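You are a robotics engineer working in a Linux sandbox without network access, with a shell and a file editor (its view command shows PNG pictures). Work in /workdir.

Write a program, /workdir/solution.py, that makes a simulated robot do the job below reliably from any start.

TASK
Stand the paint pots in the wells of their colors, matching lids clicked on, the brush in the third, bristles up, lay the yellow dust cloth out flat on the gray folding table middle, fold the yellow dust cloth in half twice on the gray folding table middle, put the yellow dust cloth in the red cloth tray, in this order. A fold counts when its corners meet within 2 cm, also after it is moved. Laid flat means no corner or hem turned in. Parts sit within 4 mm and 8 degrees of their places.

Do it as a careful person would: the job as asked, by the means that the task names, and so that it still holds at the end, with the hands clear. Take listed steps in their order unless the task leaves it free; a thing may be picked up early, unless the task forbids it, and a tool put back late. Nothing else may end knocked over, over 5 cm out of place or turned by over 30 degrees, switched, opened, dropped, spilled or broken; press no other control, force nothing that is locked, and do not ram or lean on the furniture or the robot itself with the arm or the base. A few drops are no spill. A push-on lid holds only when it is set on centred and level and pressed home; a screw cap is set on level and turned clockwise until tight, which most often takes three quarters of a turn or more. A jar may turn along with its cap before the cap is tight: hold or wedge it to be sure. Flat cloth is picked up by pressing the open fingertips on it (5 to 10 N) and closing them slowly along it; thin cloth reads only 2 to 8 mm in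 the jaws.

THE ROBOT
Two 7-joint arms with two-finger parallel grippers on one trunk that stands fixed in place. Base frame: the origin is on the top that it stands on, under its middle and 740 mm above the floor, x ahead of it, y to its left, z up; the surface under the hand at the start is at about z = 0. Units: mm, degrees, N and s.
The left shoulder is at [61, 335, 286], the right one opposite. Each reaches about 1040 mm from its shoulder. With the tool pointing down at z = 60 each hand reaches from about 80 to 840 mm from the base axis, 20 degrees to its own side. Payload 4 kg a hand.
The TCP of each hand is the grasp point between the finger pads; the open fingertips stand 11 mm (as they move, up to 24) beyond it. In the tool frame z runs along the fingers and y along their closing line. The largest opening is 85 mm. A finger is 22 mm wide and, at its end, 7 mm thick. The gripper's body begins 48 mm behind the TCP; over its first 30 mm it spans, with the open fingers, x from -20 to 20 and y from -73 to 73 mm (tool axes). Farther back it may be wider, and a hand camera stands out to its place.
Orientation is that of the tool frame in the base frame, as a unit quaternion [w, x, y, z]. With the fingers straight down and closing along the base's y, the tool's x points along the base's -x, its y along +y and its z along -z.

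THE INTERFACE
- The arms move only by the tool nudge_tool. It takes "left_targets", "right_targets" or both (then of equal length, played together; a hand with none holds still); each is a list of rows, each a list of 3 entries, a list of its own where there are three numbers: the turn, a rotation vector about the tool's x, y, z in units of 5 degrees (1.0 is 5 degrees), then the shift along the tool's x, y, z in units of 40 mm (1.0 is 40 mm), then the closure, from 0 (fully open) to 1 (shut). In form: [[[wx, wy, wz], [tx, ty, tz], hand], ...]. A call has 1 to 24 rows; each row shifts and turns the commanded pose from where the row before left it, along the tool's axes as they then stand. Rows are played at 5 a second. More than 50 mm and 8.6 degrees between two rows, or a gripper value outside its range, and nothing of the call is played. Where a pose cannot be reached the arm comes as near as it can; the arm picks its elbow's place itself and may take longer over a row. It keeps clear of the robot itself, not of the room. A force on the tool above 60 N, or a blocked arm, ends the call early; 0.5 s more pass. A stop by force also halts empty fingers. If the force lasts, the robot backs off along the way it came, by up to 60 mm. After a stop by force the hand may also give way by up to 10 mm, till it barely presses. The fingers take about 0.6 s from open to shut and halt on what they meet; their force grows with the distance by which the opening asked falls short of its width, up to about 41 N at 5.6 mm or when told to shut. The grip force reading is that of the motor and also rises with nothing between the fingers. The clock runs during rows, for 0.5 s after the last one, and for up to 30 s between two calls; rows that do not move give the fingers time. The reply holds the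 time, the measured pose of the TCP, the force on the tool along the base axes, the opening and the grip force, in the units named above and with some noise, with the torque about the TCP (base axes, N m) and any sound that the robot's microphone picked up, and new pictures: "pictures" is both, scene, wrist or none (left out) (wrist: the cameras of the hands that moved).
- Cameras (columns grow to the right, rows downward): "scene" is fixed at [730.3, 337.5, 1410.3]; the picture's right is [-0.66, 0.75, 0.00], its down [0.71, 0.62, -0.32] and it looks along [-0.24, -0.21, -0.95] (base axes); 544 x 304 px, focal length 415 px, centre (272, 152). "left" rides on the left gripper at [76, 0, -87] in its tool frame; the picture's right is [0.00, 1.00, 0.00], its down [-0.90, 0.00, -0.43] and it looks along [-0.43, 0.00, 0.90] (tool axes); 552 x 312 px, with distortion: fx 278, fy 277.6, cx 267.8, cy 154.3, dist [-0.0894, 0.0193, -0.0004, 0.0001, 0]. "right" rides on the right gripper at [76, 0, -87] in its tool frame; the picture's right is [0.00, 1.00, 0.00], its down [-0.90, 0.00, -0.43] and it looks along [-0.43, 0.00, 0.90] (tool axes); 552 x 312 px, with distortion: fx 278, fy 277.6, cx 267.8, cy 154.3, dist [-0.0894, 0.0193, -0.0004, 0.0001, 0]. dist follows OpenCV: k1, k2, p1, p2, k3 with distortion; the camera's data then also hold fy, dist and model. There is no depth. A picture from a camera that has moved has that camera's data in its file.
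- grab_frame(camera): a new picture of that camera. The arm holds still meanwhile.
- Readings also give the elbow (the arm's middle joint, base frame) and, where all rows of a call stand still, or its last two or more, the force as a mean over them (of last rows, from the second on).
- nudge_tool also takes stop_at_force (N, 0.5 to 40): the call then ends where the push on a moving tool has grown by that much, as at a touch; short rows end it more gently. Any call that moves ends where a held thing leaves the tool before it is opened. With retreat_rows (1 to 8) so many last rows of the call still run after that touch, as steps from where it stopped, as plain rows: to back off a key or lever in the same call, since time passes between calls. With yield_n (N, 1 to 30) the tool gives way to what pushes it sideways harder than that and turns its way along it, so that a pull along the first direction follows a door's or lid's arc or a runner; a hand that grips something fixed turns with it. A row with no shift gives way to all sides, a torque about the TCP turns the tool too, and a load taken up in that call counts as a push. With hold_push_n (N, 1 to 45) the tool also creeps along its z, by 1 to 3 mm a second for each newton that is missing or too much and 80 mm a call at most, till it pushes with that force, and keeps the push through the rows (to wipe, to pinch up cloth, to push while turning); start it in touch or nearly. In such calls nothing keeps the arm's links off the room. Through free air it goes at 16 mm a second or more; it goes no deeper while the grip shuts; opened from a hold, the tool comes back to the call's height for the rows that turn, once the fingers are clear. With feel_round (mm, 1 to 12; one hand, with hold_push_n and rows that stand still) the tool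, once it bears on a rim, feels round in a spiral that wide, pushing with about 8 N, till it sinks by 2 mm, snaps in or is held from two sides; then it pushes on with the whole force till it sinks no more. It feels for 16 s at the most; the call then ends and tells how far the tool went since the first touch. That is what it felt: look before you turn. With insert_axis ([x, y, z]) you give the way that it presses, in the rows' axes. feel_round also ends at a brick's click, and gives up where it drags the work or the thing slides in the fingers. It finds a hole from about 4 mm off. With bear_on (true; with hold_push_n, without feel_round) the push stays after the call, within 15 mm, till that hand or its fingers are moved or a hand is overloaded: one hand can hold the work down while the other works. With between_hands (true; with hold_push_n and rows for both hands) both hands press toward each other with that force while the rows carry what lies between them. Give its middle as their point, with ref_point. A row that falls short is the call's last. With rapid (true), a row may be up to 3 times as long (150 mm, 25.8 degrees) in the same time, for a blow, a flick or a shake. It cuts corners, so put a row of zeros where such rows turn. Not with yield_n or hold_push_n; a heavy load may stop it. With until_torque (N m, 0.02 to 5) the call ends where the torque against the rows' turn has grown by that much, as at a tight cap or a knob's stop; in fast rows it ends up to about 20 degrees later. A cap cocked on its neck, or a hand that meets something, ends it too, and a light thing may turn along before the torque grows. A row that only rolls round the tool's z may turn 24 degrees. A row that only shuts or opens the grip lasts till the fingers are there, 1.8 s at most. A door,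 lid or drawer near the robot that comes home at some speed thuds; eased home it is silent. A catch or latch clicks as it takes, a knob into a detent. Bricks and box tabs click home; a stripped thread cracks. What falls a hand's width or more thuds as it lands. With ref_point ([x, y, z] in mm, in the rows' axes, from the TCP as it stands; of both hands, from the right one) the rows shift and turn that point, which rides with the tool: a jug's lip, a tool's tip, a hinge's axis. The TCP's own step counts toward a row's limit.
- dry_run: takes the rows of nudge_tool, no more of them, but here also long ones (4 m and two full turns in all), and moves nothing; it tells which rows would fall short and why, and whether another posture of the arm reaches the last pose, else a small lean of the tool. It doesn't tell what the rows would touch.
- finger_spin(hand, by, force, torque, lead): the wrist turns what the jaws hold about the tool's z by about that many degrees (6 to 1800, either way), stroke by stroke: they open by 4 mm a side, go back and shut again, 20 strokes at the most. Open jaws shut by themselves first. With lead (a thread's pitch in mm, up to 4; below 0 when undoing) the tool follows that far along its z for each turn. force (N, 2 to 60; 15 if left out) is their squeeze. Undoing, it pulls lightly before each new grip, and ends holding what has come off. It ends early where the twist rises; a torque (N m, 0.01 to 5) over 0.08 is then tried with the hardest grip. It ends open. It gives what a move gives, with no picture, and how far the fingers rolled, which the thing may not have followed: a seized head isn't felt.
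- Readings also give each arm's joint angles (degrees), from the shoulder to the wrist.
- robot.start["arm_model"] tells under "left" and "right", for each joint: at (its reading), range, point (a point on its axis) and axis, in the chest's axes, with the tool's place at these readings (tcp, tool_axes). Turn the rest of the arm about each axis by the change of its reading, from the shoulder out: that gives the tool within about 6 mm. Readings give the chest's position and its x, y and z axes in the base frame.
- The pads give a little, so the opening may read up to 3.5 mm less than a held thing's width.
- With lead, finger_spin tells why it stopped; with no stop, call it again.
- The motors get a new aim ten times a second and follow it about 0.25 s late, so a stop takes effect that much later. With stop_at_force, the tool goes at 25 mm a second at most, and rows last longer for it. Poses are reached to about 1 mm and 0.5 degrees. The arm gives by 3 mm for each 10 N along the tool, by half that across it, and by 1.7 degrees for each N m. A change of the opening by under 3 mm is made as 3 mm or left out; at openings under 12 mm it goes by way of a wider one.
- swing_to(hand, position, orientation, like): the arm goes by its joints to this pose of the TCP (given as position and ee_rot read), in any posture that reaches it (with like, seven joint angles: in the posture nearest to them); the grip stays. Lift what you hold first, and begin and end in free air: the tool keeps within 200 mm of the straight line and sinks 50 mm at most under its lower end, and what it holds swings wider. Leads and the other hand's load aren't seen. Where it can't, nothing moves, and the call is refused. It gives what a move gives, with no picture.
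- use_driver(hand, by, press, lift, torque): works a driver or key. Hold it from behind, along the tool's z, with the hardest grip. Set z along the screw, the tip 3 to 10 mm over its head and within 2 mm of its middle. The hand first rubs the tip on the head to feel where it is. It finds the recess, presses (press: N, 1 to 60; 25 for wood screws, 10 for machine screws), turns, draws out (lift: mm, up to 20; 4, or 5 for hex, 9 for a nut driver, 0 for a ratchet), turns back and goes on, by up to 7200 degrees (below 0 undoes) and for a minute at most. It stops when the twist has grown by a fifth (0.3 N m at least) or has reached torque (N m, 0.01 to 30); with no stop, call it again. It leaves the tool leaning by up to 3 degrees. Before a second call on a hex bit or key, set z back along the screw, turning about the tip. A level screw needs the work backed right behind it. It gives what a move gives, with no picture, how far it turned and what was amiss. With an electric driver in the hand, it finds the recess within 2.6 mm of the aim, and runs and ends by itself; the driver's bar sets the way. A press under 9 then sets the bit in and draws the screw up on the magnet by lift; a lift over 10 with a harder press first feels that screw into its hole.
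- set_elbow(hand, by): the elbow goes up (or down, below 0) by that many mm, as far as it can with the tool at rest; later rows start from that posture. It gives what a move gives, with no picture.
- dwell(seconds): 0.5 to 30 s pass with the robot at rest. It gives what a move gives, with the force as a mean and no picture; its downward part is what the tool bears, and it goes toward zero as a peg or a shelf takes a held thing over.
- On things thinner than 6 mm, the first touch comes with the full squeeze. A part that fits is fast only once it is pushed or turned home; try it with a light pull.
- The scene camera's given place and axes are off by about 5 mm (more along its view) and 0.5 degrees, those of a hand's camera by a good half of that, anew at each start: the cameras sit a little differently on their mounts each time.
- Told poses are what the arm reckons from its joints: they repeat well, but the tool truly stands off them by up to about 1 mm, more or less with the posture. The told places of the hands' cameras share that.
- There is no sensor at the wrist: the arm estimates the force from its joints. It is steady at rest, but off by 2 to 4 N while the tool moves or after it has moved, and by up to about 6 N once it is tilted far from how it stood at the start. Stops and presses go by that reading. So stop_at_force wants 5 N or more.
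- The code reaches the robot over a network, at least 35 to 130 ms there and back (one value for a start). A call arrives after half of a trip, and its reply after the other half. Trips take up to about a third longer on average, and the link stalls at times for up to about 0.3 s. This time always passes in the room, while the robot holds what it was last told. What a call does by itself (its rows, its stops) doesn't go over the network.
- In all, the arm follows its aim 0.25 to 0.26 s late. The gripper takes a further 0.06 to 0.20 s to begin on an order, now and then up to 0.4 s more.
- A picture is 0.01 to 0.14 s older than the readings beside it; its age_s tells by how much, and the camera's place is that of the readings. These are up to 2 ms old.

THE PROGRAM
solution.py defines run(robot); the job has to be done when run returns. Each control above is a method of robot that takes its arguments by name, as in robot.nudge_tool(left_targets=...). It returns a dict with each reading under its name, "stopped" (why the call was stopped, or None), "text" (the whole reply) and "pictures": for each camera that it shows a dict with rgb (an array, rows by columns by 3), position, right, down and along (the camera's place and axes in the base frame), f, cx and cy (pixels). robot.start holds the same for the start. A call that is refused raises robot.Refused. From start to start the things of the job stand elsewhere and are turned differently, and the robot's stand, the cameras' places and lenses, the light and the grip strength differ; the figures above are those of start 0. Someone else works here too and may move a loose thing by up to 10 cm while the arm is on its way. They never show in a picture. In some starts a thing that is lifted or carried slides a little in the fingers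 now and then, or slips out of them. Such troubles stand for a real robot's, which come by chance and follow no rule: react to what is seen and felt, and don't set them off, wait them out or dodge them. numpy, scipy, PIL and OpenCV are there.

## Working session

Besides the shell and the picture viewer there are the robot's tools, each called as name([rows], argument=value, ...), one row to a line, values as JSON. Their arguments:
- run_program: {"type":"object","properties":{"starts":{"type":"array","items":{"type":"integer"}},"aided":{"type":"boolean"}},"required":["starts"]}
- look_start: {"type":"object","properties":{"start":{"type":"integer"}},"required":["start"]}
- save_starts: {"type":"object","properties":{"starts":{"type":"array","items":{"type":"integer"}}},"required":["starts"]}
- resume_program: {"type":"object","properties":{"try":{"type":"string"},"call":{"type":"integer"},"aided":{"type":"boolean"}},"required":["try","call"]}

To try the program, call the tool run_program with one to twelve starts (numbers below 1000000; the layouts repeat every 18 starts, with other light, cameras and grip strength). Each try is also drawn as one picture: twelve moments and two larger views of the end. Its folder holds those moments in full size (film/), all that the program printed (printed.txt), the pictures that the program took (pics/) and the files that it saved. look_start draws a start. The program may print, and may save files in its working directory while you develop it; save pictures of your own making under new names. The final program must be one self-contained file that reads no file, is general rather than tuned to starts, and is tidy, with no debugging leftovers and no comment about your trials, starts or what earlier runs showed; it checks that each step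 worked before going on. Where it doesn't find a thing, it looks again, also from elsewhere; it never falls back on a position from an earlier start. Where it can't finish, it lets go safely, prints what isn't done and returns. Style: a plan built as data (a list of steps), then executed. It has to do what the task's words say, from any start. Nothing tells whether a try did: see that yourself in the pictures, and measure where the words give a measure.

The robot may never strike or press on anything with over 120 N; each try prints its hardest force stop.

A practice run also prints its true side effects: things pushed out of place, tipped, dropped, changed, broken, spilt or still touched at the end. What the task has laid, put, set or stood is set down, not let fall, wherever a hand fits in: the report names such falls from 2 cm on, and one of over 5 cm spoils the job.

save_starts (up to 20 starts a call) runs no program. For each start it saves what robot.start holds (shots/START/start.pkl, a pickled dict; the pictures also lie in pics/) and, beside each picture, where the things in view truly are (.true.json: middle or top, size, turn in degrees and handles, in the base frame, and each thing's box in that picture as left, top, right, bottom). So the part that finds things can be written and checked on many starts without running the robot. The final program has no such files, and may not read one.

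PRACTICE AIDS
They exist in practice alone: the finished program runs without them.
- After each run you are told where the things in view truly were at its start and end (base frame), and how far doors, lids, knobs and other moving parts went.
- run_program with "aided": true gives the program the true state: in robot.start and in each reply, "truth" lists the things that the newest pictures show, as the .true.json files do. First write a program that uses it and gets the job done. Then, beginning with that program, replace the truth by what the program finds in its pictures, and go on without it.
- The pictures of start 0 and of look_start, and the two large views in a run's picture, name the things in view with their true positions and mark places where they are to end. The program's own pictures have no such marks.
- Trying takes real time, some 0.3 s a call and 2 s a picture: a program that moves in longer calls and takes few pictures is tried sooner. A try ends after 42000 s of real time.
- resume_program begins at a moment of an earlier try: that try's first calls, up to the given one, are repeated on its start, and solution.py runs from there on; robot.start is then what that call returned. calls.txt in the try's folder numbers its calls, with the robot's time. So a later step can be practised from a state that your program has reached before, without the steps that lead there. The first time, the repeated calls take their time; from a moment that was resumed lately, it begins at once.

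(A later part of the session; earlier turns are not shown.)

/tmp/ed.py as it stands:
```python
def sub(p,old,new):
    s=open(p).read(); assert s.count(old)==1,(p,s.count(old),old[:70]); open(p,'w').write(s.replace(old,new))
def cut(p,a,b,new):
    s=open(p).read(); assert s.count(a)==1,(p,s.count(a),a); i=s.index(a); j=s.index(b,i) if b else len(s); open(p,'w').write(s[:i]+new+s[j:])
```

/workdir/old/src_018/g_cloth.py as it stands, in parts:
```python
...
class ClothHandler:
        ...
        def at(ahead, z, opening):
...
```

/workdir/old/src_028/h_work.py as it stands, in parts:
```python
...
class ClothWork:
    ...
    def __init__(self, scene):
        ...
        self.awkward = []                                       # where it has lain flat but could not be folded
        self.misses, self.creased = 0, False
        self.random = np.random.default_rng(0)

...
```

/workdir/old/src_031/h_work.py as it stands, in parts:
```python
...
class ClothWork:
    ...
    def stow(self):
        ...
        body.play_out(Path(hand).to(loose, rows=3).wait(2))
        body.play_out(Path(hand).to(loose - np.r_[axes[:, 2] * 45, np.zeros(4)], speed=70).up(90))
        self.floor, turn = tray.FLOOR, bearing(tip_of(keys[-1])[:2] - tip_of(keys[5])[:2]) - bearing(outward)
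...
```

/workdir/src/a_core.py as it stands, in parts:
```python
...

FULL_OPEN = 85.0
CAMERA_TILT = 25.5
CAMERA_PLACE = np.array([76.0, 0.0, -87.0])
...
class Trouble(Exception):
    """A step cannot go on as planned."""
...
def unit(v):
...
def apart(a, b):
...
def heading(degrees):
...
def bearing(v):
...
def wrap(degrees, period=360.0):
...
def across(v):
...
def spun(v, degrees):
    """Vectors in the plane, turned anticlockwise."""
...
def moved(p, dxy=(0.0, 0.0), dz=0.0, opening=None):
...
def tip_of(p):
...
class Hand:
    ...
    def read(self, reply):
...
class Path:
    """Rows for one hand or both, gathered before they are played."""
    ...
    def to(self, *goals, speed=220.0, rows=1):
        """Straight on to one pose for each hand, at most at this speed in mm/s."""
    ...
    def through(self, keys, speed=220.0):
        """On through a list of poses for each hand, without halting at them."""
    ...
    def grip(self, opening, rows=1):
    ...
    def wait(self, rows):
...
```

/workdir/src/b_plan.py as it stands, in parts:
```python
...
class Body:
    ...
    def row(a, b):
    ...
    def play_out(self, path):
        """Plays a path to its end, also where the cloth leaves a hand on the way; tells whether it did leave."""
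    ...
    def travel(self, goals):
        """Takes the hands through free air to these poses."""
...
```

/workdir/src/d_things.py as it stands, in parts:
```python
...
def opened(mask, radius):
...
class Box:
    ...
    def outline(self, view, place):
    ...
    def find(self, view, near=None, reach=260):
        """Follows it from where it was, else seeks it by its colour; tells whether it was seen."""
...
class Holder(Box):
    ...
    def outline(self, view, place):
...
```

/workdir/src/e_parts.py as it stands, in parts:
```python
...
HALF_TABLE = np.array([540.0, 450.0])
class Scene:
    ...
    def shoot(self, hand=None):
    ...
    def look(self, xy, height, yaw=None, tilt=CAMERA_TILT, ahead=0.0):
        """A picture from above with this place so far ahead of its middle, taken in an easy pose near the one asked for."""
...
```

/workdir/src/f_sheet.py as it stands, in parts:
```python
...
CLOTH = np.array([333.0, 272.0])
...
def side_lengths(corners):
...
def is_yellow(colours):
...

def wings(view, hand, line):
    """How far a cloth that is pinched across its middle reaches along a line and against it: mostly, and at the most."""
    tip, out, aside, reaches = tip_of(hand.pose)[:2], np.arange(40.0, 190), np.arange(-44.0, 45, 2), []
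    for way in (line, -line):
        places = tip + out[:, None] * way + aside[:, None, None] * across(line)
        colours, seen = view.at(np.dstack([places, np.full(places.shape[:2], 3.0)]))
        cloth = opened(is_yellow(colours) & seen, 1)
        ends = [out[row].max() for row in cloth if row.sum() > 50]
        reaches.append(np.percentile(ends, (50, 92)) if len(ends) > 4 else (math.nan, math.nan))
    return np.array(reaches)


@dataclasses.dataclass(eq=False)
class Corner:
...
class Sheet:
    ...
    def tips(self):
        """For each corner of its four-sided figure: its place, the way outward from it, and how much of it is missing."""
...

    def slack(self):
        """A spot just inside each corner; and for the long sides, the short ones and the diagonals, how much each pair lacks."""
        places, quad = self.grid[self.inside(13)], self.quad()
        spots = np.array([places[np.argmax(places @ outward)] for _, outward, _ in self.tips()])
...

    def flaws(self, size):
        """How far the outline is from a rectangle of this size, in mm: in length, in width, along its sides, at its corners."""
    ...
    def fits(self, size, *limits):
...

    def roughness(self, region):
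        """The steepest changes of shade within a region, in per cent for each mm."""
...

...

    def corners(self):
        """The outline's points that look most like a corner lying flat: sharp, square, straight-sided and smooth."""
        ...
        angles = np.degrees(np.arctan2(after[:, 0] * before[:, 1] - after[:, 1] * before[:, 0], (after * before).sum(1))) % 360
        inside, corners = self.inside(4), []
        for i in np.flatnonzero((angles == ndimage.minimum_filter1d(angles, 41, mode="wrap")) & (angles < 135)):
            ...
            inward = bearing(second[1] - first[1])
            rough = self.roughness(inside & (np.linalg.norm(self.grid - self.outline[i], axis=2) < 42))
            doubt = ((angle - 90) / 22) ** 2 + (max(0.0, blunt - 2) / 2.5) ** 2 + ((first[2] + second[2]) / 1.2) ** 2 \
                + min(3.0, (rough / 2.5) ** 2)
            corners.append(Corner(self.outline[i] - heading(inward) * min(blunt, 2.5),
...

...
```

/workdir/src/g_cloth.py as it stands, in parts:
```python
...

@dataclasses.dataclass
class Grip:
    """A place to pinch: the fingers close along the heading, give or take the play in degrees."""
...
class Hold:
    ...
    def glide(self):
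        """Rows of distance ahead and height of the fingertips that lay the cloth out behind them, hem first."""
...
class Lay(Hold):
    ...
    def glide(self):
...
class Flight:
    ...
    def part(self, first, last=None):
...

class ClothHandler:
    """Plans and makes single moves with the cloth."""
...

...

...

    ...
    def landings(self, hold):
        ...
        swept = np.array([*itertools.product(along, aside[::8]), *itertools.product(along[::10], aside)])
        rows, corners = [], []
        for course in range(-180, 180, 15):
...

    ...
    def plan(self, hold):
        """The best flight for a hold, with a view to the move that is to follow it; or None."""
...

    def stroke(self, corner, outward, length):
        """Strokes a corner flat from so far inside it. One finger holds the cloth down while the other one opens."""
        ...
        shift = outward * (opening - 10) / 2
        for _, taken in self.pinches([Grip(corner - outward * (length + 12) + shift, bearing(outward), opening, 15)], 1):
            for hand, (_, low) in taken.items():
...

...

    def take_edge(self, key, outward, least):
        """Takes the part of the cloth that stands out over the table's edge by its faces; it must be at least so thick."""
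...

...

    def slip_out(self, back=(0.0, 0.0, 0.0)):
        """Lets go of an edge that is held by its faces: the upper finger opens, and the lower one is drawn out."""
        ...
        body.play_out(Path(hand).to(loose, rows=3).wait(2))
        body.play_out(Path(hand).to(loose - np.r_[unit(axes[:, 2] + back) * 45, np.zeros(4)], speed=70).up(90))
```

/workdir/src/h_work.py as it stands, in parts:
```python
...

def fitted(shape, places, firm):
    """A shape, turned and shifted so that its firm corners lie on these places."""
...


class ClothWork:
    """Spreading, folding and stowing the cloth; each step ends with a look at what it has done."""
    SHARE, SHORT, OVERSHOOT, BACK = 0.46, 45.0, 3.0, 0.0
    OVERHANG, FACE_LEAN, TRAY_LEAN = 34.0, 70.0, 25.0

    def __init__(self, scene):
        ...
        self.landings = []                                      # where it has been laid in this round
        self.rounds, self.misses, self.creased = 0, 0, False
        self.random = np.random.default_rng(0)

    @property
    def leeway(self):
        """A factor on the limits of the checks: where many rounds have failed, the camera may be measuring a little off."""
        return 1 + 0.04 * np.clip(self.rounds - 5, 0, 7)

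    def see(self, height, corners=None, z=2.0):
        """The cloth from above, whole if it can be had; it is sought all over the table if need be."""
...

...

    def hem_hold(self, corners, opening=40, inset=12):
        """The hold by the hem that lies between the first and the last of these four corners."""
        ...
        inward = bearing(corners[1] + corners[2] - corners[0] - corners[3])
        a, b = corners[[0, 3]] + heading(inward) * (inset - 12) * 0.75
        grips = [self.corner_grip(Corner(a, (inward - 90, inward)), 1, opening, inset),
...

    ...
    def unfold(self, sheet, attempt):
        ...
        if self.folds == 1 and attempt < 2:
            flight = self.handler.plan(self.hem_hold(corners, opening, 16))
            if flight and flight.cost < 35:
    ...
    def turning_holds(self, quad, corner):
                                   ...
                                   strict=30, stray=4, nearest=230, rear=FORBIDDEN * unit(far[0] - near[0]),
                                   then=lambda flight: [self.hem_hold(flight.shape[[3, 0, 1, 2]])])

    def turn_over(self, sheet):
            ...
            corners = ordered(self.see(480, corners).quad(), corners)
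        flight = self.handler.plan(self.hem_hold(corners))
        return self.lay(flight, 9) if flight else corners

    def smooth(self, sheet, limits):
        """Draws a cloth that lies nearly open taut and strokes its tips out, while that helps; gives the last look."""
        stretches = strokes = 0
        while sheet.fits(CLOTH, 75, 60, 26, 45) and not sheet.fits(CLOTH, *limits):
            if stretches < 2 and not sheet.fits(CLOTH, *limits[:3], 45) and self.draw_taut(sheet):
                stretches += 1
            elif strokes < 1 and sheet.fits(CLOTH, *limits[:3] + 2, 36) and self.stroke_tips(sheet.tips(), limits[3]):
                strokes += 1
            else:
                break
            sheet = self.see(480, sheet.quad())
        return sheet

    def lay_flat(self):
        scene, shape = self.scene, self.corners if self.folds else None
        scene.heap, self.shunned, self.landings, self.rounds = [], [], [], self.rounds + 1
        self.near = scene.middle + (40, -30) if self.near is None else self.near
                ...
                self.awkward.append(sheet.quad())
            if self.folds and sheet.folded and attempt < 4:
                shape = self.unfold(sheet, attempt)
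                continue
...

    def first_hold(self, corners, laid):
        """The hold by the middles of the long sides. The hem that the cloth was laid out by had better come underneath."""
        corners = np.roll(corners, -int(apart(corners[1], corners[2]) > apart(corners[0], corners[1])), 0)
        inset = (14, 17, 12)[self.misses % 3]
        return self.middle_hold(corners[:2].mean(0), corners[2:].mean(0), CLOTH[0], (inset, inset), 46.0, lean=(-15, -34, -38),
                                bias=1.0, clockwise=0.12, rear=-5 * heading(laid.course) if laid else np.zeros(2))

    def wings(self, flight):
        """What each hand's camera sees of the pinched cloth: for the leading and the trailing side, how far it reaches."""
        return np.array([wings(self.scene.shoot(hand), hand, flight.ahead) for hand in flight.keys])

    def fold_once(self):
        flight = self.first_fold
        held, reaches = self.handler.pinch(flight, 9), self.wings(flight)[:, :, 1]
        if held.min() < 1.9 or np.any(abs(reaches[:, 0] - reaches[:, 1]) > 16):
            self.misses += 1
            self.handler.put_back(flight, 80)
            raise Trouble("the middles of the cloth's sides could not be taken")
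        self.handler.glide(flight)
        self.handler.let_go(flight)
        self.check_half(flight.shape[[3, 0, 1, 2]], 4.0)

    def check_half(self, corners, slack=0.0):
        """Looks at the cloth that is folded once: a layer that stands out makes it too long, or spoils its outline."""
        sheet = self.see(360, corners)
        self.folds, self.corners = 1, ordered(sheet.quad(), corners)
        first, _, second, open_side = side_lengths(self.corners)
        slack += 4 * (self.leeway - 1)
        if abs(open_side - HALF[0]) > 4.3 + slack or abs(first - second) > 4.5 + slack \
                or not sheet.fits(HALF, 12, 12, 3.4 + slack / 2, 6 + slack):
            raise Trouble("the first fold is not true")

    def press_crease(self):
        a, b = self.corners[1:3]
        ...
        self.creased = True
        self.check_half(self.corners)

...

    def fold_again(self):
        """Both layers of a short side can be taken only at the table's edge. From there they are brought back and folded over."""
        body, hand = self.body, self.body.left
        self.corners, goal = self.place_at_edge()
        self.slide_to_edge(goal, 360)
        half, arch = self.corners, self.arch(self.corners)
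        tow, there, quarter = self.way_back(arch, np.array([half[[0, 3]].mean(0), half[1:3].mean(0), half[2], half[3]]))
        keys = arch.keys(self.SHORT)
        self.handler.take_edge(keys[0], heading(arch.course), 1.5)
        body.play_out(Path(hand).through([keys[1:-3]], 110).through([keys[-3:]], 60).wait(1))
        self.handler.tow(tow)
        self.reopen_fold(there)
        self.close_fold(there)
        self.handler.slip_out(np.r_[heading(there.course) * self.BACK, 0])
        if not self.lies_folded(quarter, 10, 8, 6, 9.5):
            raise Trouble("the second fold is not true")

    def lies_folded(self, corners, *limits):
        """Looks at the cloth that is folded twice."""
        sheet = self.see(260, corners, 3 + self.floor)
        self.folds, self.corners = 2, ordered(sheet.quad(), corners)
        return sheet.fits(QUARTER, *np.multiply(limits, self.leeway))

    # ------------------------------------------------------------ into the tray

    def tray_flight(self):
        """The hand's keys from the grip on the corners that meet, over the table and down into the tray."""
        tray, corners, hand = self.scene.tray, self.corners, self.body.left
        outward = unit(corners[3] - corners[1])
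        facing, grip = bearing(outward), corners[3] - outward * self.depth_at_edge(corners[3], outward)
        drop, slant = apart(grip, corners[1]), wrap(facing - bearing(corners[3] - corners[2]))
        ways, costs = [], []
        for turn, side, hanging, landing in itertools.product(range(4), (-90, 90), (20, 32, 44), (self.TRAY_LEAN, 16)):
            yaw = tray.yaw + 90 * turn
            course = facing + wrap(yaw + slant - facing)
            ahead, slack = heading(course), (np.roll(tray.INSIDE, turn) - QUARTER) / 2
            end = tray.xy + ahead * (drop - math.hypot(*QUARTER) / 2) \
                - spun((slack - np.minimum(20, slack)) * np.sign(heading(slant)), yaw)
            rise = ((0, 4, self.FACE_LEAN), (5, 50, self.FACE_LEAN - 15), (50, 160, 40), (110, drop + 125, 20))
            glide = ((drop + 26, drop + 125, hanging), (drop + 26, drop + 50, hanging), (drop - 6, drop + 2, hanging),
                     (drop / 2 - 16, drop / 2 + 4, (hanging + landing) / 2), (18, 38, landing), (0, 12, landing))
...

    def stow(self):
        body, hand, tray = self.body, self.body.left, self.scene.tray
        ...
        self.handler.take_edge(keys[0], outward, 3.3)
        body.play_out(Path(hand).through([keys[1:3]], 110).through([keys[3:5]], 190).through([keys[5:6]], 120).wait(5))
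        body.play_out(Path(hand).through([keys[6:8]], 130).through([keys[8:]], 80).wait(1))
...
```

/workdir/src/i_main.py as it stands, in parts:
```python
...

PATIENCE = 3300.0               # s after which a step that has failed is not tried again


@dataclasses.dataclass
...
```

```bash
cd /workdir && cat > /tmp/e1.py <<'E'
exec(open('/tmp/ed.py').read())
H,G,F,I='src/h_work.py','src/g_cloth.py','src/f_sheet.py','src/i_main.py'
cut(H,'def fitted(shape','class ClothWork','')
sub(H,'''    SHARE, SHORT, OVERSHOOT, BACK = 0.46, 45.0, 3.0, 0.0
''','')
cut(H,'    @property\n    def leeway','    def see(','''    @property
    def leeway(self):
        """A factor on the limits of the checks. It grows as the time runs out: the camera may be measuring a little off."""
        return float(np.interp(self.body.reply["clock"] / PATIENCE, (0.45, 0.8, 0.95), (1, 1.15, 1.35)))

''')
sub(H,'def hem_hold(self, corners, opening=40, inset=12):','def hem_hold(self, corners, opening, inset, deeper):')
sub(H,'heading(inward) * (inset - 12) * 0.75','heading(inward) * deeper')
sub(H,'self.hem_hold(corners, opening, 16)','self.hem_hold(corners, opening, 16, 3)')
sub(H,'self.hem_hold(flight.shape[[3, 0, 1, 2]])','self.hem_hold(flight.shape[[3, 0, 1, 2]], 40, 14, 6)')
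sub(H,'self.handler.plan(self.hem_hold(corners))','self.handler.plan(self.hem_hold(corners, 40, 14, 6))')
cut(H,'    def smooth(self','    def lay_flat','''    def smooth(self, sheet, limits):
        """Draws a cloth that lies nearly open taut and strokes its tips out, while that helps; gives the last look."""
        lacks, stroked = [math.inf], False
        while sheet.fits(CLOTH, 75, 60, 26, 45) and not sheet.fits(CLOTH, *limits):
            lack = sheet.flaws(CLOTH)[:3].sum()
            if len(lacks) < 3 and lack < lacks[-1] - 5 and not sheet.fits(CLOTH, *limits[:3], 45) and self.draw_taut(sheet):
                lacks.append(lack)
            elif not stroked and sheet.fits(CLOTH, *limits[:3] + 2, 36) and self.stroke_tips(sheet.loose_tips(), limits[3]):
                stroked = True
            else:
                break
            sheet = self.see(480, sheet.quad())
        return sheet

''')
sub(H,'''            if self.folds and sheet.folded and attempt < 4:
''','''            if self.body.reply["clock"] > PATIENCE:
                break
            if self.folds and sheet.folded and attempt < 4:
''')
cut(H,'    def first_hold(','    def fold_once','''    def first_hold(self, corners, laid):
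        """The hold by the middles of the long sides. The hem that the cloth was laid out by had better come underneath."""
        def second_holds(flight):
            half = flight.shape[[3, 0, 1, 2]]
            return [self.second_hold(spun(half - half.mean(0), turn) + half.mean(0) - (abs(turn) * 1.5, 0)) for turn in (0, -5, 5)]

        corners = np.roll(corners, -int(apart(corners[1], corners[2]) > apart(corners[0], corners[1])), 0)
        inset = (14, 17, 12)[self.misses % 3]
        return self.middle_hold(corners[:2].mean(0), corners[2:].mean(0), CLOTH[0], (inset, inset), 46.0, lean=(-15, -34, -38),
                                bias=1.0, clockwise=0.12, rear=-5 * heading(laid.course) if laid else np.zeros(2), then=second_holds)

    def second_hold(self, half):
        """The hold by the middles of the open side and of the crease. Wide open fingers gather both layers."""
        def turn_to_edge(flight):
            corners = self.landed_quarter(flight)
            return (wrap(self.EDGE_COURSE - bearing(corners[3] - corners[1])) / 110) ** 2

        a, b = half[[0, 3]].mean(0), half[1:3].mean(0)
        return self.middle_hold(a, b, CLOTH[1], (36, 14), FULL_OPEN, lean=(-12, -24, -34, -38, -38, -38, -38),
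                                bias=1.0, rear=-5 * across(unit(b - a)), after=turn_to_edge)

    @staticmethod
    def landed_quarter(flight):
        open_end = flight.part(-1)[0][0]
        first = apart(open_end, flight.shape[0]) < apart(open_end, flight.shape[1])
        return flight.shape[[0, 1, 2, 3] if first else [1, 0, 3, 2]]

    def wings(self, flight):
        """What each hand's camera sees of the pinched cloth: for the leading and the trailing side, how far it reaches."""
        return np.array([wings(self.scene.shoot(hand), hand, flight.ahead) for hand in flight.keys])

''')
sub(H,'self.wings(flight)[:, :, 1]','self.wings(flight)')
sub(H,'self.check_half(flight.shape[[3, 0, 1, 2]], 4.0)','self.check_half(flight.shape[[3, 0, 1, 2]], 1.5)')
cut(H,'    def check_half(','    def press_crease','''    def check_half(self, corners, leeway):
        """Looks at the cloth that is folded once: a layer that stands out makes it too long, or spoils its outline."""
        sheet = self.see(360, corners)
        self.folds, self.corners = 1, ordered(sheet.quad(), corners)
        first, _, second, open_side = side_lengths(self.corners)
        if max(abs(open_side - HALF[0]), abs(first - second)) > 9.2 * leeway \\
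                or not sheet.fits(HALF, *np.multiply((14, 14, 5.5, 10), leeway)):
            raise Trouble("the first fold is not true")

''')
sub(H,'self.check_half(self.corners)','self.check_half(self.corners, self.leeway)')
cut(H,'    @property\n    def edge(self)','    def tray_flight','''    def fold_again(self):
        flight = self.handler.plan(self.second_hold(self.corners))
        if not flight:
            raise Trouble("no way to fold the cloth again")
        held = self.handler.pinch(flight, 14)
        if held.min() < 2.3 or held.max() > 9.5:
            self.handler.put_back(flight, FULL_OPEN)
            raise Trouble("both layers of the cloth could not be taken")
        self.handler.glide(flight)
        self.handler.let_go(flight)
        if not self.lies_folded(self.landed_quarter(flight), 10, 8, 6, 9.5):
            raise Trouble("the second fold is not true")

    def lies_folded(self, corners, *limits):
        """Looks at the cloth that is folded twice. A top layer that has curled back at the corners is stroked out once."""
        for stroked in (False, True):
            sheet = self.see(260, corners, 3 + self.floor)
            self.folds, self.corners = 2, ordered(sheet.quad(), corners)
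            corners = self.corners
            if not sheet.fits(QUARTER, *np.multiply(limits, self.leeway)):
                return False
            if sheet.roughness(corners[3], 60, 13) < 3 * self.leeway:
                return True
            if stroked or not self.handler.stroke(corners[3] - unit(corners[3] - corners[1]) * 3 * self.floor,
                                                  unit(corners[3] - corners[1]), 50, 2 + self.floor):
                return False

    # ------------------------------------------------------------ into the tray

    @property
    def edge(self):
        return self.scene.middle[1] + HALF_TABLE[1]

    def slide_to_edge(self):
        """Slides the folded cloth till the corners that meet stand out over the table's left edge."""
        shape = self.corners - self.corners[3]
        shape = spun(shape, self.EDGE_COURSE - bearing(-shape[1]))
        for short in (14 * (self.corners[3, 1] < self.edge), 0, 0, 0):
            goal = shape + (400, self.edge + self.OVERHANG - short)
            self.handler.drag(self.corners, goal)
            quad = ordered(self.see(260, goal, 3).quad(), goal)
            self.corners = spun(shape - shape[1], bearing(quad[0] - quad[1] + quad[3] - quad[2])
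                                - bearing(shape[0] - shape[1] + shape[3] - shape[2])) + quad[1]
            if abs(self.corners[3, 1] - self.edge - self.OVERHANG) < 4:
                return
        raise Trouble("the cloth did not come to the table's edge")

''')
sub(H,'''        facing, grip = bearing(outward), corners[3] - outward * self.depth_at_edge(corners[3], outward)
''','''        facing, grip = bearing(outward), corners[3] - outward * (corners[3, 1] - self.edge - 11 * abs(outward[0]) - 4) / outward[1]
''')
sub(H,'OVERHANG, FACE_LEAN, TRAY_LEAN = 34.0, 70.0, 25.0','EDGE_COURSE, OVERHANG, FACE_LEAN, TRAY_LEAN = 120.0, 34.0, 70.0, 25.0')
sub(H,'''        self.rounds, self.misses, self.creased = 0, 0, False
''','''        self.misses, self.creased = 0, False
''')
sub(H,'scene.heap, self.shunned, self.landings, self.rounds = [], [], [], self.rounds + 1','scene.heap, self.shunned, self.landings = [], [], []')
cut(H,'    def stow(self','        body.play_out(Path(hand).through([keys[1:3]]','''    def take_corners(self):
        """Takes the four corners at the table's edge; gives the keys into the tray, and the way outward at the edge."""
        home = self.corners
        try:
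            for _ in range(2):
                self.slide_to_edge()
                keys, outward = self.tray_flight()
                if self.handler.take_edge(keys[0], outward):
                    return keys, outward
            raise Trouble("the fingers did not take all four layers")
        except Trouble:
            self.handler.drag(self.corners, home)
            self.corners = home
            raise

    def stow(self):
        body, hand, tray = self.body, self.body.left, self.scene.tray
        tray.find(self.scene.look(tray.xy, 400, -20, ahead=60))
        keys, outward = self.take_corners()
''')
# handler
cut(G,'@dataclasses.dataclass\nclass Arch','class ClothHandler','')
cut(G,'    def take_edge(','    def slip_out','''    def take_edge(self, key, outward):
        """Takes the four corners that stand out over the table's edge by their faces; tells whether it has them all."""
        body, hand = self.body, self.body.left
        above, beside = moved(key, outward * 25, 135, 70), moved(key, outward * 50, 0, 70)
        body.travel({hand: above})
        body.play_out(Path(hand).to(beside).to(moved(key, opening=70), speed=70).wait(1))
        body.play_out(Path(hand).grip(14, 4).grip(0).wait(2))
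        taken = hand.opening >= 3.3
        if not taken:
            body.play_out(Path(hand).grip(70, 3).to(beside, speed=70).to(above))
        return taken

''')
sub(G,'def slip_out(self, back=(0.0, 0.0, 0.0)):','def slip_out(self):')
sub(G,'np.r_[unit(axes[:, 2] + back) * 45, np.zeros(4)]','np.r_[axes[:, 2] * 45, np.zeros(4)]')
sub(G,'def stroke(self, corner, outward, length):','def stroke(self, corner, outward, length, height=2.0):')
sub(G,'bearing(outward), opening, 15)], 1)','bearing(outward), opening, 15, height)], 1)')
# sheet
cut(F,'def wings(','@dataclasses','''def wings(view, hand, line):
    """How far a cloth that is pinched across its middle reaches along a line and against it."""
    tip, out, aside, reaches = tip_of(hand.pose)[:2], np.arange(40.0, 190), np.arange(-44.0, 45, 2), []
    for way in (line, -line):
        places = tip + out[:, None] * way + aside[:, None, None] * across(line)
        colours, seen = view.at(np.dstack([places, np.full(places.shape[:2], 3.0)]))
        cloth = opened(is_yellow(colours) & seen, 1)
        ends = [out[row].max() for row in cloth if row.sum() > 50]
        reaches.append(np.percentile(ends, 92) if len(ends) > 4 else math.nan)
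    return reaches


''')
cut(F,'    def roughness(','    def corners(','''    @functools.cached_property
    def slopes(self):
        return 100 * np.hypot(*np.gradient(cv2.GaussianBlur(self.shade, (0, 0), 1.8)))

    @functools.cached_property
    def depths(self):
        """For each cell: how far inside the outline it lies."""
        return cv2.distanceTransform(self.mask.astype(np.uint8), cv2.DIST_L2, 3)

    def roughness(self, xy, radius, margin=4):
        """The steepest changes of shade on the cloth round a place, in per cent for each mm."""
        inside = self.depths > margin
        slopes = self.slopes[inside][np.linalg.norm(self.grid[inside] - xy, axis=1) < radius]
        return float(np.percentile(slopes, 97)) if len(slopes) else math.inf

''')
sub(F,'inside, corners = self.inside(4), []','corners = []')
sub(F,'''            rough = self.roughness(inside & (np.linalg.norm(self.grid - self.outline[i], axis=2) < 42))
''','')
sub(F,'+ min(3.0, (rough / 2.5) ** 2)','+ min(3.0, (self.roughness(self.outline[i], 42) / 2.5) ** 2)')
sub(F,'self.grid[self.inside(13)]','self.grid[self.depths > 13]')
sub(F,'''    def slack(self):''','''    def loose_tips(self):
        """Its tips, but for those that are plainly missing where the cloth is smooth: they lie turned under."""
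        return [(xy, outward, flaw) for xy, outward, flaw in self.tips() if flaw < 10 or self.roughness(xy, 2 * flaw + 22) > 1.45]

    def slack(self):''')
cut(I,'PATIENCE = ','@dataclasses','\n')
sub('src/a_core.py','FULL_OPEN = 85.0\n','PATIENCE = 3300.0               # s after which a step that has failed is not tried again\nFULL_OPEN = 85.0\n')
E
python3 /tmp/e1.py && head -12 src/i_main.py && ./build.sh && grep -n "def drag" -A28 src/g_cloth.py | tail -6; grep -l "left the tool" runs/03[012]_start*/log.txt | head; grep -h "drag" runs/03[012]_start*/log.txt | grep -i "left the" | head -5
```

```text
# ---------------------------------------------------------------- the job


@dataclasses.dataclass
class Step:
    """A step of the job. Where it fails, the job goes back to the step that is named; with none, it ends there."""
    words: str
    action: object
    back_to: str = None

443-    def take_edge(self, key, outward):
444-        """Takes the four corners that stand out over the table's edge by their faces; tells whether it has them all."""
445-        body, hand = self.body, self.body.left
446-        above, beside = moved(key, outward * 25, 135, 70), moved(key, outward * 50, 0, 70)
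447-        body.travel({hand: above})
448-        body.play_out(Path(hand).to(beside).to(moved(key, opening=70), speed=70).wait(1))
runs/030_start123/log.txt
runs/030_start124/log.txt
runs/030_start126/log.txt
runs/030_start128/log.txt
runs/030_start129/log.txt
runs/030_start130/log.txt
runs/030_start131/log.txt
runs/030_start139/log.txt
runs/031_start140/log.txt
runs/031_start141/log.txt
[752.8] play_out<_outed<drag rows 4 real 10  stopped in row 3 (left hand): the held thing left the tool; the commanded pose is now the measured one
EV left the tool drag<g<slide_to_edge
[772.5] play_out<_outed<drag rows 4 real 10  stopped in row 3 (left hand): the held thing left the tool; the commanded pose is now the measured one
EV left the tool drag<g<slide_to_edge
[575.0] play_out<_outed<drag rows 4 real 23  stopped in row 3 (left hand): the held thing left the tool; the commanded pose is now the measured one
```

```bash
cd /workdir && grep -hE "^\[[0-9.]+\] .*left the tool" runs/02[78]_start*/log.txt runs/03[012]_start*/log.txt | sed -E 's/^\[[0-9.]+\] //; s/ rows [0-9]+ real [0-9]+//; s/stopped in row.*//; s/play_out<_outed<//' | sort | uniq -c | sort -rn; echo; grep -hE "^\[[0-9.]+\] .*stopped" runs/02[78]_start*/log.txt runs/03[012]_start*/log.txt | grep -v "left the tool" | grep -v stop_at_force | sed -E 's/^\[[0-9.]+\] //; s/ rows [0-9]+ real [0-9]+//; s/in row [0-9]+//; s/play_out<_outed<//' | cut -c1-150 | sort | uniq -c | sort -rn; echo; cat runs/02[78]_start*/log.txt runs/03[012]_start*/log.txt | grep ^PRINT | sort | uniq -c | sort -rn
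```

```text
     44 drag  
     27 set_down  
     15 move<carry<insert  
     11 rise_to  
     11 hang<glide<g {'stop_at_force': 12} 
      7 hang  
      2 glide  

      2 slide_jaws<set_down<lay {'hold_push_n': 9} stopped  (left hand): the arm was blocked (forearm on the robot's body); the commanded pose is now the
      1 travel<see<g  stopped  (left hand): the arm was blocked; the commanded pose is now the measured one
      1 set_down  stopped  (right hand): the arm was blocked; the commanded pose is now the measured one
      1 set_down  stopped  (left hand): the arm was blocked (upper arm on the other arm); the commanded pose is now the 
      1 set_down  stopped  (left hand): the arm was blocked (forearm on the robot's body); the commanded pose is now the
      1 set_down  stopped  (left hand): the arm was blocked (arm near the other arm); the commanded pose is now the meas
      1 hang  stopped  (left hand): the arm was blocked (hand on the other arm); the commanded pose is now the measu

     16 PRINT press the crease: the first fold is not true
     14 PRINT fold the cloth in half again: the second fold is not true
     14 PRINT fold the cloth in half again: both layers of the cloth could not be taken
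      9 PRINT fold the cloth in half: the first fold is not true
      7 PRINT green lid: the green lid is not where it was
      6 PRINT all done
      5 PRINT green lid: the green lid slipped from the fingers
      5 PRINT cream pot: the cream pot slipped from the fingers
      5 PRINT brush: the brush does not go into its place
      4 PRINT green pot: the green pot slipped from the fingers
      4 PRINT fold the cloth in half again: the first fold is not true
      4 PRINT cream pot: the cream pot was not found
      3 PRINT lay the cloth out flat: the cloth does not come to lie flat
      3 PRINT cream pot: the cream pot is not where it was
      2 PRINT put the cloth in the tray: the fingers did not take all the layers
      2 PRINT put the cloth in the tray: the cloth does not lie folded in the tray
      2 PRINT put the cloth in the tray: a corner of the folded cloth is not in the fingers
      2 PRINT lay the cloth out flat: the cloth is held too short to be laid out
      2 PRINT green pot: the green pot is not where it was
      2 PRINT green pot: the green pot does not go into its place
      1 PRINT stand the green pot in its well: all tries failed
      1 PRINT stand the cream pot in its well: all tries failed
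      1 PRINT stand the brush in the third well: all tries failed
      1 PRINT put the cloth in the tray: the fingers missed the folded cloth
      1 PRINT put the cloth in the tray: no way into the tray
      1 PRINT not done: click the green lid on; stand the brush in the third well; lay the cloth out flat; fold the cloth in half; press the crease; fold the cloth in half again; put the cloth in the tray
      1 PRINT lay the cloth out flat: the way is barred: stopped in row 8 (left hand): the arm was blocked (hand on the other arm); the commanded pose is now the measured one
      1 PRINT lay the cloth out flat: the way is barred: stopped in row 7 (right hand): the arm was blocked; the commanded pose is now the measured one
      1 PRINT lay the cloth out flat: the way is barred: stopped in row 4 (left hand): the arm was blocked (upper arm on the other arm); the commanded pose is now the measured one
      1 PRINT lay the cloth out flat: the way is barred: stopped in row 4 (left hand): the arm was blocked (arm near the other arm); the commanded pose is now the measured one
      1 PRINT lay the cloth out flat: the way is barred: stopped in row 1 (left hand): the arm was blocked (forearm on the robot's body); the commanded pose is now the measured one
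      1 PRINT cream lid: the cream lid is not where it was
      1 PRINT click the green lid on: its pot is not in the well
      1 PRINT click the green lid on: all tries failed
      1 PRINT click the cream lid on: its pot is not in the well
      1 PRINT brush: the brush slipped from the fingers
```

```bash
cd /workdir && grep -E "^PRINT.*(all tries failed|blocked)" runs/02[78]_start*/log.txt runs/03[012]_start*/log.txt | cut -c1-170; grep -E "^\[[0-9.]+\] .*blocked" runs/02[78]_start*/log.txt runs/03[012]_start*/log.txt | cut -c1-170; sed -n 200,320p src/d_things.py
```

```text
runs/027_start91/log.txt:PRINT stand the cream pot in its well: all tries failed
runs/027_start91/log.txt:PRINT stand the green pot in its well: all tries failed
runs/027_start91/log.txt:PRINT stand the brush in the third well: all tries failed
runs/027_start94/log.txt:PRINT lay the cloth out flat: the way is barred: stopped in row 4 (left hand): the arm was blocked (upper arm on the other arm); the commanded po
runs/028_start105/log.txt:PRINT lay the cloth out flat: the way is barred: stopped in row 4 (left hand): the arm was blocked (arm near the other arm); the commanded pose 
runs/028_start109/log.txt:PRINT lay the cloth out flat: the way is barred: stopped in row 8 (left hand): the arm was blocked (hand on the other arm); the commanded pose i
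runs/030_start126/log.txt:PRINT lay the cloth out flat: the way is barred: stopped in row 1 (left hand): the arm was blocked (forearm on the robot's body); the commanded 
runs/031_start150/log.txt:PRINT lay the cloth out flat: the way is barred: stopped in row 7 (right hand): the arm was blocked; the commanded pose is now the measured one
runs/032_start182/log.txt:PRINT click the green lid on: all tries failed
runs/027_start93/log.txt:[480.1] slide_jaws<set_down<lay rows 7 real 12 {'hold_push_n': 9} stopped in row 6 (left hand): the arm was blocked (forearm on the robot's body)
runs/027_start94/log.txt:[307.0] play_out<_outed<set_down rows 4 real 8  stopped in row 4 (left hand): the arm was blocked (upper arm on the other arm); the commanded pos
runs/028_start105/log.txt:[809.7] play_out<_outed<set_down rows 4 real 12  stopped in row 4 (left hand): the arm was blocked (arm near the other arm); the commanded pose 
runs/028_start108/log.txt:[938.5] travel<see<g rows 1 real 3  stopped in row 1 (left hand): the arm was blocked; the commanded pose is now the measured one
runs/028_start109/log.txt:[1112.7] play_out<_outed<hang rows 12 real 56  stopped in row 8 (left hand): the arm was blocked (hand on the other arm); the commanded pose is 
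runs/030_start126/log.txt:[891.1] slide_jaws<set_down<lay rows 7 real 11 {'hold_push_n': 9} stopped in row 3 (left hand): the arm was blocked (forearm on the robot's body
runs/030_start126/log.txt:[892.7] play_out<_outed<set_down rows 4 real 10  stopped in row 1 (left hand): the arm was blocked (forearm on the robot's body); the commanded 
runs/031_start150/log.txt:[791.8] play_out<_outed<set_down rows 7 real 28  stopped in row 7 (right hand): the arm was blocked; the commanded pose is now the measured one
    def match(self, view, places, foot=0.0):
        """How well its colours show, were it to stand at each of these places; and the share of it that is in sight."""
        toward = view.place[:2] - places
        distance = np.linalg.norm(toward, axis=1, keepdims=True) + 1e-6
        toward, slant = (toward / distance)[:, None], distance[:, 0] / (view.place[2] - foot)
        score, weights, sight = 0.0, 1e-6, []
        for z, radius, degrees, name, weight, upright in self.PATCHES:
            angles = np.radians(np.linspace(*degrees, 7))[:, None]
            xy = places[:, None] + radius * (toward * np.cos(angles) + toward[..., ::-1] * [-1, 1] * np.sin(angles))
            colours, seen = view.at(np.dstack([xy, np.full(xy.shape[:2], foot + z)]))
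            share = weight * (np.clip(slant * 3, 0, 1) if upright else 1)
            score = score + share * (likeness(colours, name or self.colour) * seen).sum(1) / np.maximum(seen.sum(1), 1)
            weights = weights + np.maximum(share, 0)
            sight.append(seen.mean(1))
        return score / weights, np.mean(sight, 0)

    def match_fallen(self, view, lies):
        """How well its colours show, were it to lie in each of these ways: its middle, and its axis's heading and rise."""
        axes, toward = axis_of(lies), view.place - lies[:, :3]
        slant = (toward * axes).sum(1) / np.linalg.norm(toward, axis=1)
        side = np.cross(axes, toward)
        side /= np.linalg.norm(side, axis=1, keepdims=True)
        score, weights = 0.0, 0.0
        for z, asides, name, weight, end in self.STRIPES:
            local = np.array([(z - self.HEIGHT / 2, y, 0 if end else math.sqrt(max(0, self.WIDTH ** 2 / 4 - y * y))) for y in asides])
            colours, seen = view.at(lies[:, None, :3] + local @ np.stack([axes, side, np.cross(side, axes)], 1))
            share = weight * (np.clip(slant * end * 5 - 1.2, 0, 1) if end else 1)
            score = score + share * (likeness(colours, name or self.colour) * seen).mean(1)
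            weights = weights + np.maximum(share, 0)
        return score / weights


class Pot(Part):
    WIDTH, HEIGHT, GRIP = 44.0, 50.0, 24.0
    RINGS = ((50, 21.7, "far", "white", -1), (50, 19.8, "all", "white", 1), (38, 22.2, "near", None, -2),
             (12.3, 22.2, "near", None, 2), (1, 22.0, "near", "white", 2))
    WALLS = (((13, 22.2), (37, 22.2), None),)
    PATCHES = ((50, 5, (-150, 150), None, 0.5, False), (50, 14, (-80, 80), None, 1, False),
               (25, 22, (-50, 50), None, 1.5, True), (46, 21.5, (-60, 60), "white", 1, False),
               (46, 21.5, (-60, 60), None, -1, False), (50, 21, (80, 280), "white", 0.5, False),
               (50, 27, (95, 265), None, -1, False), (0, 28, (-85, 85), None, -1, False))
    STRIPES = (*[(z, (-16, -6, 6, 16), None, 1, 0) for z in (16, 25, 34)], (25, (-28, 28), None, -2, 0),
               *[(z, (-16, 0, 16), name, weight, 0) for z in (3, 8, 42, 47) for name, weight in (("white", 0.3), (None, -1))],
               (50, (-10, 0, 10), "shadow", 1, 1), (0, (-10, 0, 10), "white", 1, -1), (0, (-10, 0, 10), "shadow", -1, -1))


class Lid(Part):
    WIDTH, HEIGHT, GRIP, SQUEEZE = 51.0, 13.0, 2.5, 7.0
    DEPTH, LEAST_MATCH = 8.0, 0.72
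    RINGS = ((13, 25.3, "far", None, -1), (0, 25.3, "near", None, 2))
    PATCHES = ((13, 8, (-150, 150), None, 1, False), (13, 16, (-154, 154), None, 1, False),
               (13, 22, (-77, 77), None, 1, False), (13, 22, (103, 257), None, 1, False),
               (13, 30, (95, 265), None, -1, False), (0, 31, (-85, 85), None, -1, False))


class Brush(Part):
    WIDTH, HEIGHT, GRIP, SQUEEZE = 20.0, 92.0, 40.0, 5.0
    RINGS = ((0, 10.4, "near", "handle", 2), (53, 9.7, "near", "handle", -2), (70.5, 9.0, "near", "bristles", 2),
             (92, 10.3, "far", "bristles", -1))
    WALLS = (((4, 10.8), (30, 10.8), "handle"), ((30, 10.8), (52, 9.7), "handle"), ((71, 8.8), (91, 10.3), "bristles"))
    PATCHES = ((92, 3, (-150, 150), "bristles", 1, False), (92, 7, (-150, 150), "bristles", 1, False),
               (14, 10, (-40, 40), "handle", 1, True), (38, 10, (-40, 40), "handle", 1, True),
               (92, 16, (80, 280), "bristles", -1, False), (0, 17, (-100, 100), "bristles", -0.5, False),
               (0, 17, (-100, 100), "handle", -0.5, False))
    STRIPES = (*[(z, (-6, 0, 6), None, 1, 0) for z in (5, 20, 35, 48)], *[(z, (-5, 5), "bristles", 1, 0) for z in (76, 87)],
               *[(z, (-15, 15), None, -1.5, 0) for z in (12, 40)], *[(z, (-4, 4), None, -1, 0) for z in (-9, 59)],
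               (82, (-16, 16), "bristles", -1.5, 0))


def sightings(part, views, grid, foot):
    """The places on a grid at which a part shows best in these pictures, each with its score."""
    total, count = np.zeros(len(grid)), np.zeros(len(grid))
    z, _, _, name, *_ = part.PATCHES[0]
    likely = np.zeros(len(grid), bool)
    for view, offset in itertools.product(views, ((0, 0), (12, 0), (-12, 0))):
        colours, seen = view.at(np.c_[grid + offset, np.full(len(grid), foot + z)])
        likely |= (likeness(colours, name or part.colour) > 0.3) & seen
    for view in views if likely.any() else ():
        score, sight = part.match(view, grid[likely], foot)
        total[likely] += score * (sight > 0.75)
        count[likely] += sight > 0.75
    scores, found = total / np.maximum(count, 1), []
    while scores.max() > 0.15 and len(found) < 3:
        best = np.argmax(scores)
        found.append((float(scores[best]), grid[best]))
        scores[np.linalg.norm(grid - grid[best], axis=1) < 45] = 0
    return found


def axis_of(lies):
    course, rise = np.radians(lies[..., 3]), np.radians(lies[..., 4])
    return np.stack([np.cos(course) * np.cos(rise), np.sin(course) * np.cos(rise), np.sin(rise)], -1)


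def best_lie(part, views, lies):
    """How a fallen part most likely lies, sought from these guesses on; and its score, or 0 if it looks more like standing."""
    random = np.random.default_rng(0)
    for spread in (1.0, 0.7, 0.5, 0.3, 0.0):
        scores = np.mean([part.match_fallen(view, lies) for view in views], 0)
        lies = np.repeat(lies[np.argsort(-scores)[:16]], 50, 0)
        lies += random.normal(size=lies.shape) * spread * np.where(lies[:, 2:3] > part.WIDTH / 2, (4, 4, 4, 8, 10), (4, 4, 0, 8, 0))
    near = lies[0, :2] + np.mgrid[-32:33:4, -32:33:4].reshape(2, -1).T
    standing = max(np.mean([part.match(view, near, foot)[0] for view in views], 0).max() for foot in (0, Holder.TOP))
    return lies[0], float(scores.max() * (scores.max() > standing))


def table_edge(views, axis, stretch):
    """Where the table ends toward the base's x (axis 0) or y (1), seen along this stretch of the other axis."""
    depth, side = np.arange(380.0, 900, 2), np.linspace(*stretch, 60)
    points = np.zeros((len(side), len(depth), 3))
    points[..., axis], points[..., 1 - axis] = depth, side[:, None]
    steps, counts = 0.0, 0.0
    for view in views:
        colours, seen = view.at(points)
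        gray = likeness(ndimage.uniform_filter1d(colours, 5, axis=0), "table")
        inner, outer = (ndimage.uniform_filter1d(gray, 9, axis=1, origin=origin) for origin in (4, -4))
        sharp = np.minimum(np.linalg.norm(np.roll(colours, 1, 1) - np.roll(colours, -1, 1), axis=2), 0.4)
        seen = ndimage.minimum_filter1d(seen, 19, axis=1)
        steps, counts = steps + ((inner - outer + 2 * sharp) * seen).sum(0), counts + seen.sum(0)
    scores = steps / (counts + 8)
    return depth[np.argmax(scores)] if scores.max() > 0.6 else None
```

```bash
cd /workdir && grep -n "791.8" -B14 -A6 runs/031_start150/log.txt | cut -c1-190; ls runs/031_start150; diff <(sed -n '/def set_down/,/def pat/p' old/src_031/g_cloth.py) <(sed -n '/def set_down/,/def stretch/p' src/g_cloth.py) | head -30
```

```text
942-EV 777 change_span taut 209 gain -16 
943-[784.2] play_out<_outed<glide rows 16 real 79  
944-     r 13.8 203.0 334.8 43.4 0.6 0.5 3.6 | err 12.5 0.2 -1.2 -1.6 | F 20.5 18.7 3.6 | T 0.46 0.84 -0.05 | q 93 31 -4 59 2 89 -53
945-     l 152.8 353.1 335.5 -43.2 -13.8 -3.3 3.2 | err -1.8 0.9 0.2 1.8 | F -17.5 -20.3 6.1 | T -0.54 0.71 -0.40 | q -1 -20 8 118 2 96 51
946-     TEXT ['the left upper arm leant on something, up to 8 N']
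947-[786.6] play_out<_outed<glide rows 9 real 25  
948-     r 139.1 69.5 171.5 45.9 10.0 -8.1 3.6 | err -3.0 7.4 1.2 0.9 | F 27.3 26.0 -2.0 | T 0.36 0.65 -0.02 | q 86 27 -1 100 12 62 -47
949-     l 287.8 210.1 168.8 -46.0 4.4 -5.8 3.6 | err -4.0 1.9 -2.0 -1.0 | F -26.9 -23.0 4.0 | T -1.15 0.34 -0.18 | q 8 2 -16 136 -5 37 27
950-     TEXT ['the left upper arm leant on something, up to 8 N']
951-[789.2] play_out<_outed<glide rows 10 real 29  
952-     r 218.6 -14.7 49.1 46.2 19.8 -18.1 3.6 | err -5.2 4.9 -0.1 1.2 | F 32.5 28.8 0.2 | T 0.46 0.78 -0.16 | q 87 40 7 113 25 45 -56
953-     l 372.9 124.2 52.2 -47.1 10.3 -15.0 4.0 | err -2.1 -2.1 1.4 -2.1 | F -31.9 -26.7 3.0 | T -1.06 0.41 -0.24 | q 13 31 -17 135 3 -2 17
954-SHOT 79 glide CLOTH [[186, 343, 2], [42, 142, 4], [244, -2, 30], [399, 112, 21]] open 0.86 top 48.0
955-EV 789 glide [3.6, 4.0] | n79 open 0.86 top 48 z [2,4,30,21] 03:315 12:249 01:247 23:193
956:[791.8] play_out<_outed<set_down rows 7 real 28  stopped in row 7 (right hand): the arm was blocked; the commanded pose is now the measured one
957-     r 241.7 -13.9 36.4 43.5 0.7 4.1 3.6 | err 12.0 11.6 7.0 -1.5 | F 4.7 2.2 -0.1 | T 0.30 0.47 0.10 | q 51 34 -10 126 14 18 -29
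958-     l 382.6 121.7 32.7 -43.2 -1.5 1.2 2.4 | err 5.1 -0.6 3.3 1.8 | F -4.7 -2.7 4.2 | T -0.30 0.37 -0.25 | q 34 37 2 116 -2 29 12
959-PRINT lay the cloth out flat: the way is barred: stopped in row 7 (right hand): the arm was blocked; the commanded pose is now the measured one
960-[792.6] clear_away<execute<execute rows 1 real 9 {'stop_at_force': 8} 
961-     l 382.5 121.7 31.7 -43.2 -1.5 1.2 2.4 | err -0.1 0.0 -0.0 -0.0 | F -5.9 -4.6 3.9 | T -0.12 0.34 -0.22 | q 34 37 2 116 -2 29 12
962-     r 241.8 -14.3 35.4 43.3 0.8 4.1 3.6 | err 0.1 -0.4 0.0 -0.1 | F 6.7 2.7 0.3 | T 0.50 0.21 0.01 | q 51 34 -10 126 14 17 -29
calls.txt
film
film.png
log.txt
pics
printed.txt
shots.pk
solution.py
4c4
<         A curled tip is first wiped open on the table. Where the arms have no room for all this, the hem is just let go."""
---
>         Where the arms have no room for that, the hem is just let go."""
7,8d6
<         if any(grip.curled for grip in flight.grips.values()):
<             path.to(*[moved(keys[-3], -onward * Lay.BACK, -1) for keys in flight.keys.values()], speed=60)
20c18
<     def pat(self, spots, outward, height=2.0, sweep=0.0):
---
>     def stretch(self, spots, moves):
```

```bash
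cd /workdir && sed -n 918,941p runs/031_start150/log.txt | cut -c1-170; grep -c "leant on" runs/03[012]_start*/log.txt | grep -v ":0"; grep -h "leant on" runs/03[012]_start*/log.txt | sort | uniq -c; cat runs/031_start150/printed.txt | tail -5
```

```text
[766.1] play_out<_outed<press rows 2 real 13  
     r 338.4 -34.3 26.1 61.9 1.7 3.6 40.4 | err -0.1 -0.3 0.2 -0.1 | F 1.3 -0.7 2.0 | T 0.23 0.06 0.02 | q 38 38 -10 118 14 21 3
     l 449.2 127.9 25.3 -28.8 0.1 -0.3 40.8 | err -0.0 -0.6 0.0 -0.1 | F -0.9 2.4 2.7 | T -0.27 0.46 -0.18 | q 19 42 -12 108 15 32 -12
[768.1] bear_down<press<pinch rows 4 real 19 {'hold_push_n': 9} 
     r 337.4 -34.0 25.6 61.8 1.6 3.5 38.4 | err 0.3 1.5 -0.3 -0.3 | F -0.3 -1.8 8.2 | T 0.39 0.26 -0.08 | q 39 38 -10 118 13 22 3
     l 449.2 128.2 24.0 -28.9 0.1 -0.0 40.8 | err 1.9 -1.3 -1.3 -0.1 | F -0.3 -0.2 7.3 | T -0.02 0.51 0.02 | q 19 42 -12 108 16 32 -12
[769.9] slide_jaws<pinch<g rows 2 real 20 {'hold_push_n': 9} 
     r 339.5 -32.5 27.3 62.1 1.9 3.3 4.4 | err 2.0 1.3 2.8 0.3 | F 1.8 1.8 6.2 | T 0.26 0.36 0.06 | q 39 38 -10 117 14 22 3
     l 446.9 127.1 25.6 -29.0 -0.1 -0.2 2.4 | err -2.3 -1.1 2.4 -0.1 | F -1.1 -0.4 5.4 | T -0.36 0.29 -0.19 | q 19 42 -12 108 15 32 -12
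[771.0] play_out<_outed<rise_to rows 3 real 14  
     r 338.4 -33.2 49.0 62.0 1.7 3.3 3.6 | err -1.2 -0.8 -0.9 -0.1 | F 3.4 1.3 -2.6 | T 0.21 0.29 0.26 | q 38 35 -11 117 13 26 4
     l 445.4 126.8 48.9 -29.0 -0.1 -0.1 2.4 | err -1.5 -0.3 -1.1 -0.0 | F -3.7 -4.0 0.9 | T 0.29 0.30 0.14 | q 18 39 -14 107 14 36 -12
SHOT 77 pinch CLOTH [[182, 298, 1], [116, 60, 4], [350, -10, 28], [463, 127, 9]] open 0.87 top 42.0
SHOT 78 pinch CLOTH [[182, 298, 1], [116, 60, 4], [350, -10, 28], [463, 127, 9]] open 0.87 top 42.0
EV 771 pinch [3.6 2.4] rl o40 2@24 3@36 span 225 cost 11 at [230  92] c-60 | n78 open 0.87 top 42 z [1,4,28,9] 03:329 12:245 01:247 23:179
[774.2] play_out<_outed<hang rows 12 real 32  
     r 338.8 -32.5 362.3 59.0 0.2 0.4 3.6 | err 0.3 1.5 -0.7 0.1 | F 4.3 6.3 -1.2 | T 0.15 0.23 0.08 | q 34 14 -17 81 4 85 8
     l 448.9 126.3 363.3 -31.4 -0.5 -0.5 2.4 | err -0.3 -2.2 0.3 0.1 | F -5.5 -4.7 3.1 | T -0.19 0.41 -0.01 | q 14 19 -19 75 5 88 -1
[775.4] hang<glide<g rows 3 real 13 {'stop_at_force': 12} 
     r 337.9 -35.2 363.6 58.6 0.4 0.5 3.6 | err 2.9 3.9 0.6 -0.3 | F 10.3 14.6 -1.5 | T 0.20 0.51 0.10 | q 33 13 -17 82 4 85 8
     l 449.4 127.7 363.1 -32.0 -0.3 -0.5 2.4 | err -3.3 -5.9 0.1 -0.5 | F -10.7 -14.6 1.9 | T -0.40 0.30 -0.27 | q 14 18 -19 75 5 88 0
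[776.8] play_out<_outed<hang rows 4 real 15  
     r 336.8 -35.7 364.8 59.3 0.1 0.6 3.6 | err 1.8 3.4 1.8 0.5 | F 14.6 20.0 -1.0 | T 0.28 0.80 0.16 | q 33 13 -17 82 4 86 9
     l 449.8 129.3 363.7 -32.0 -0.5 -0.8 2.8 | err -2.9 -4.3 0.7 -0.5 | F -15.4 -20.9 3.9 | T -0.62 0.37 -0.34 | q 14 18 -19 75 5 88 0
runs/030_start126/log.txt:9
runs/031_start141/log.txt:2
runs/031_start142/log.txt:1
runs/031_start150/log.txt:2
runs/031_start151/log.txt:2
runs/032_start169/log.txt:2
      1      TEXT ['the left forearm leant on something, up to 13 N', 'hardest press of base, trunk or arm so far: 66 N']
      1      TEXT ['the left forearm leant on something, up to 5 N', 'hardest press of base, trunk or arm so far: 66 N']
      4      TEXT ['the left forearm leant on something, up to 6 N', 'hardest press of base, trunk or arm so far: 66 N']
      1      TEXT ['the left forearm leant on something, up to 67 N', 'hardest press of base, trunk or arm so far: 66 N']
      1      TEXT ['the left forearm leant on something, up to 7 N', 'hardest press of base, trunk or arm so far: 66 N']
      1      TEXT ['the left forearm leant on something, up to 9 N', 'hardest press of base, trunk or arm so far: 66 N']
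      3      TEXT ['the left upper arm leant on something, up to 5 N']
      2      TEXT ['the left upper arm leant on something, up to 7 N']
      4      TEXT ['the left upper arm leant on something, up to 8 N']
lay the cloth out flat: the way is barred: stopped in row 7 (right hand): the arm was blocked; the commanded pose is now the measured one
CAP
```

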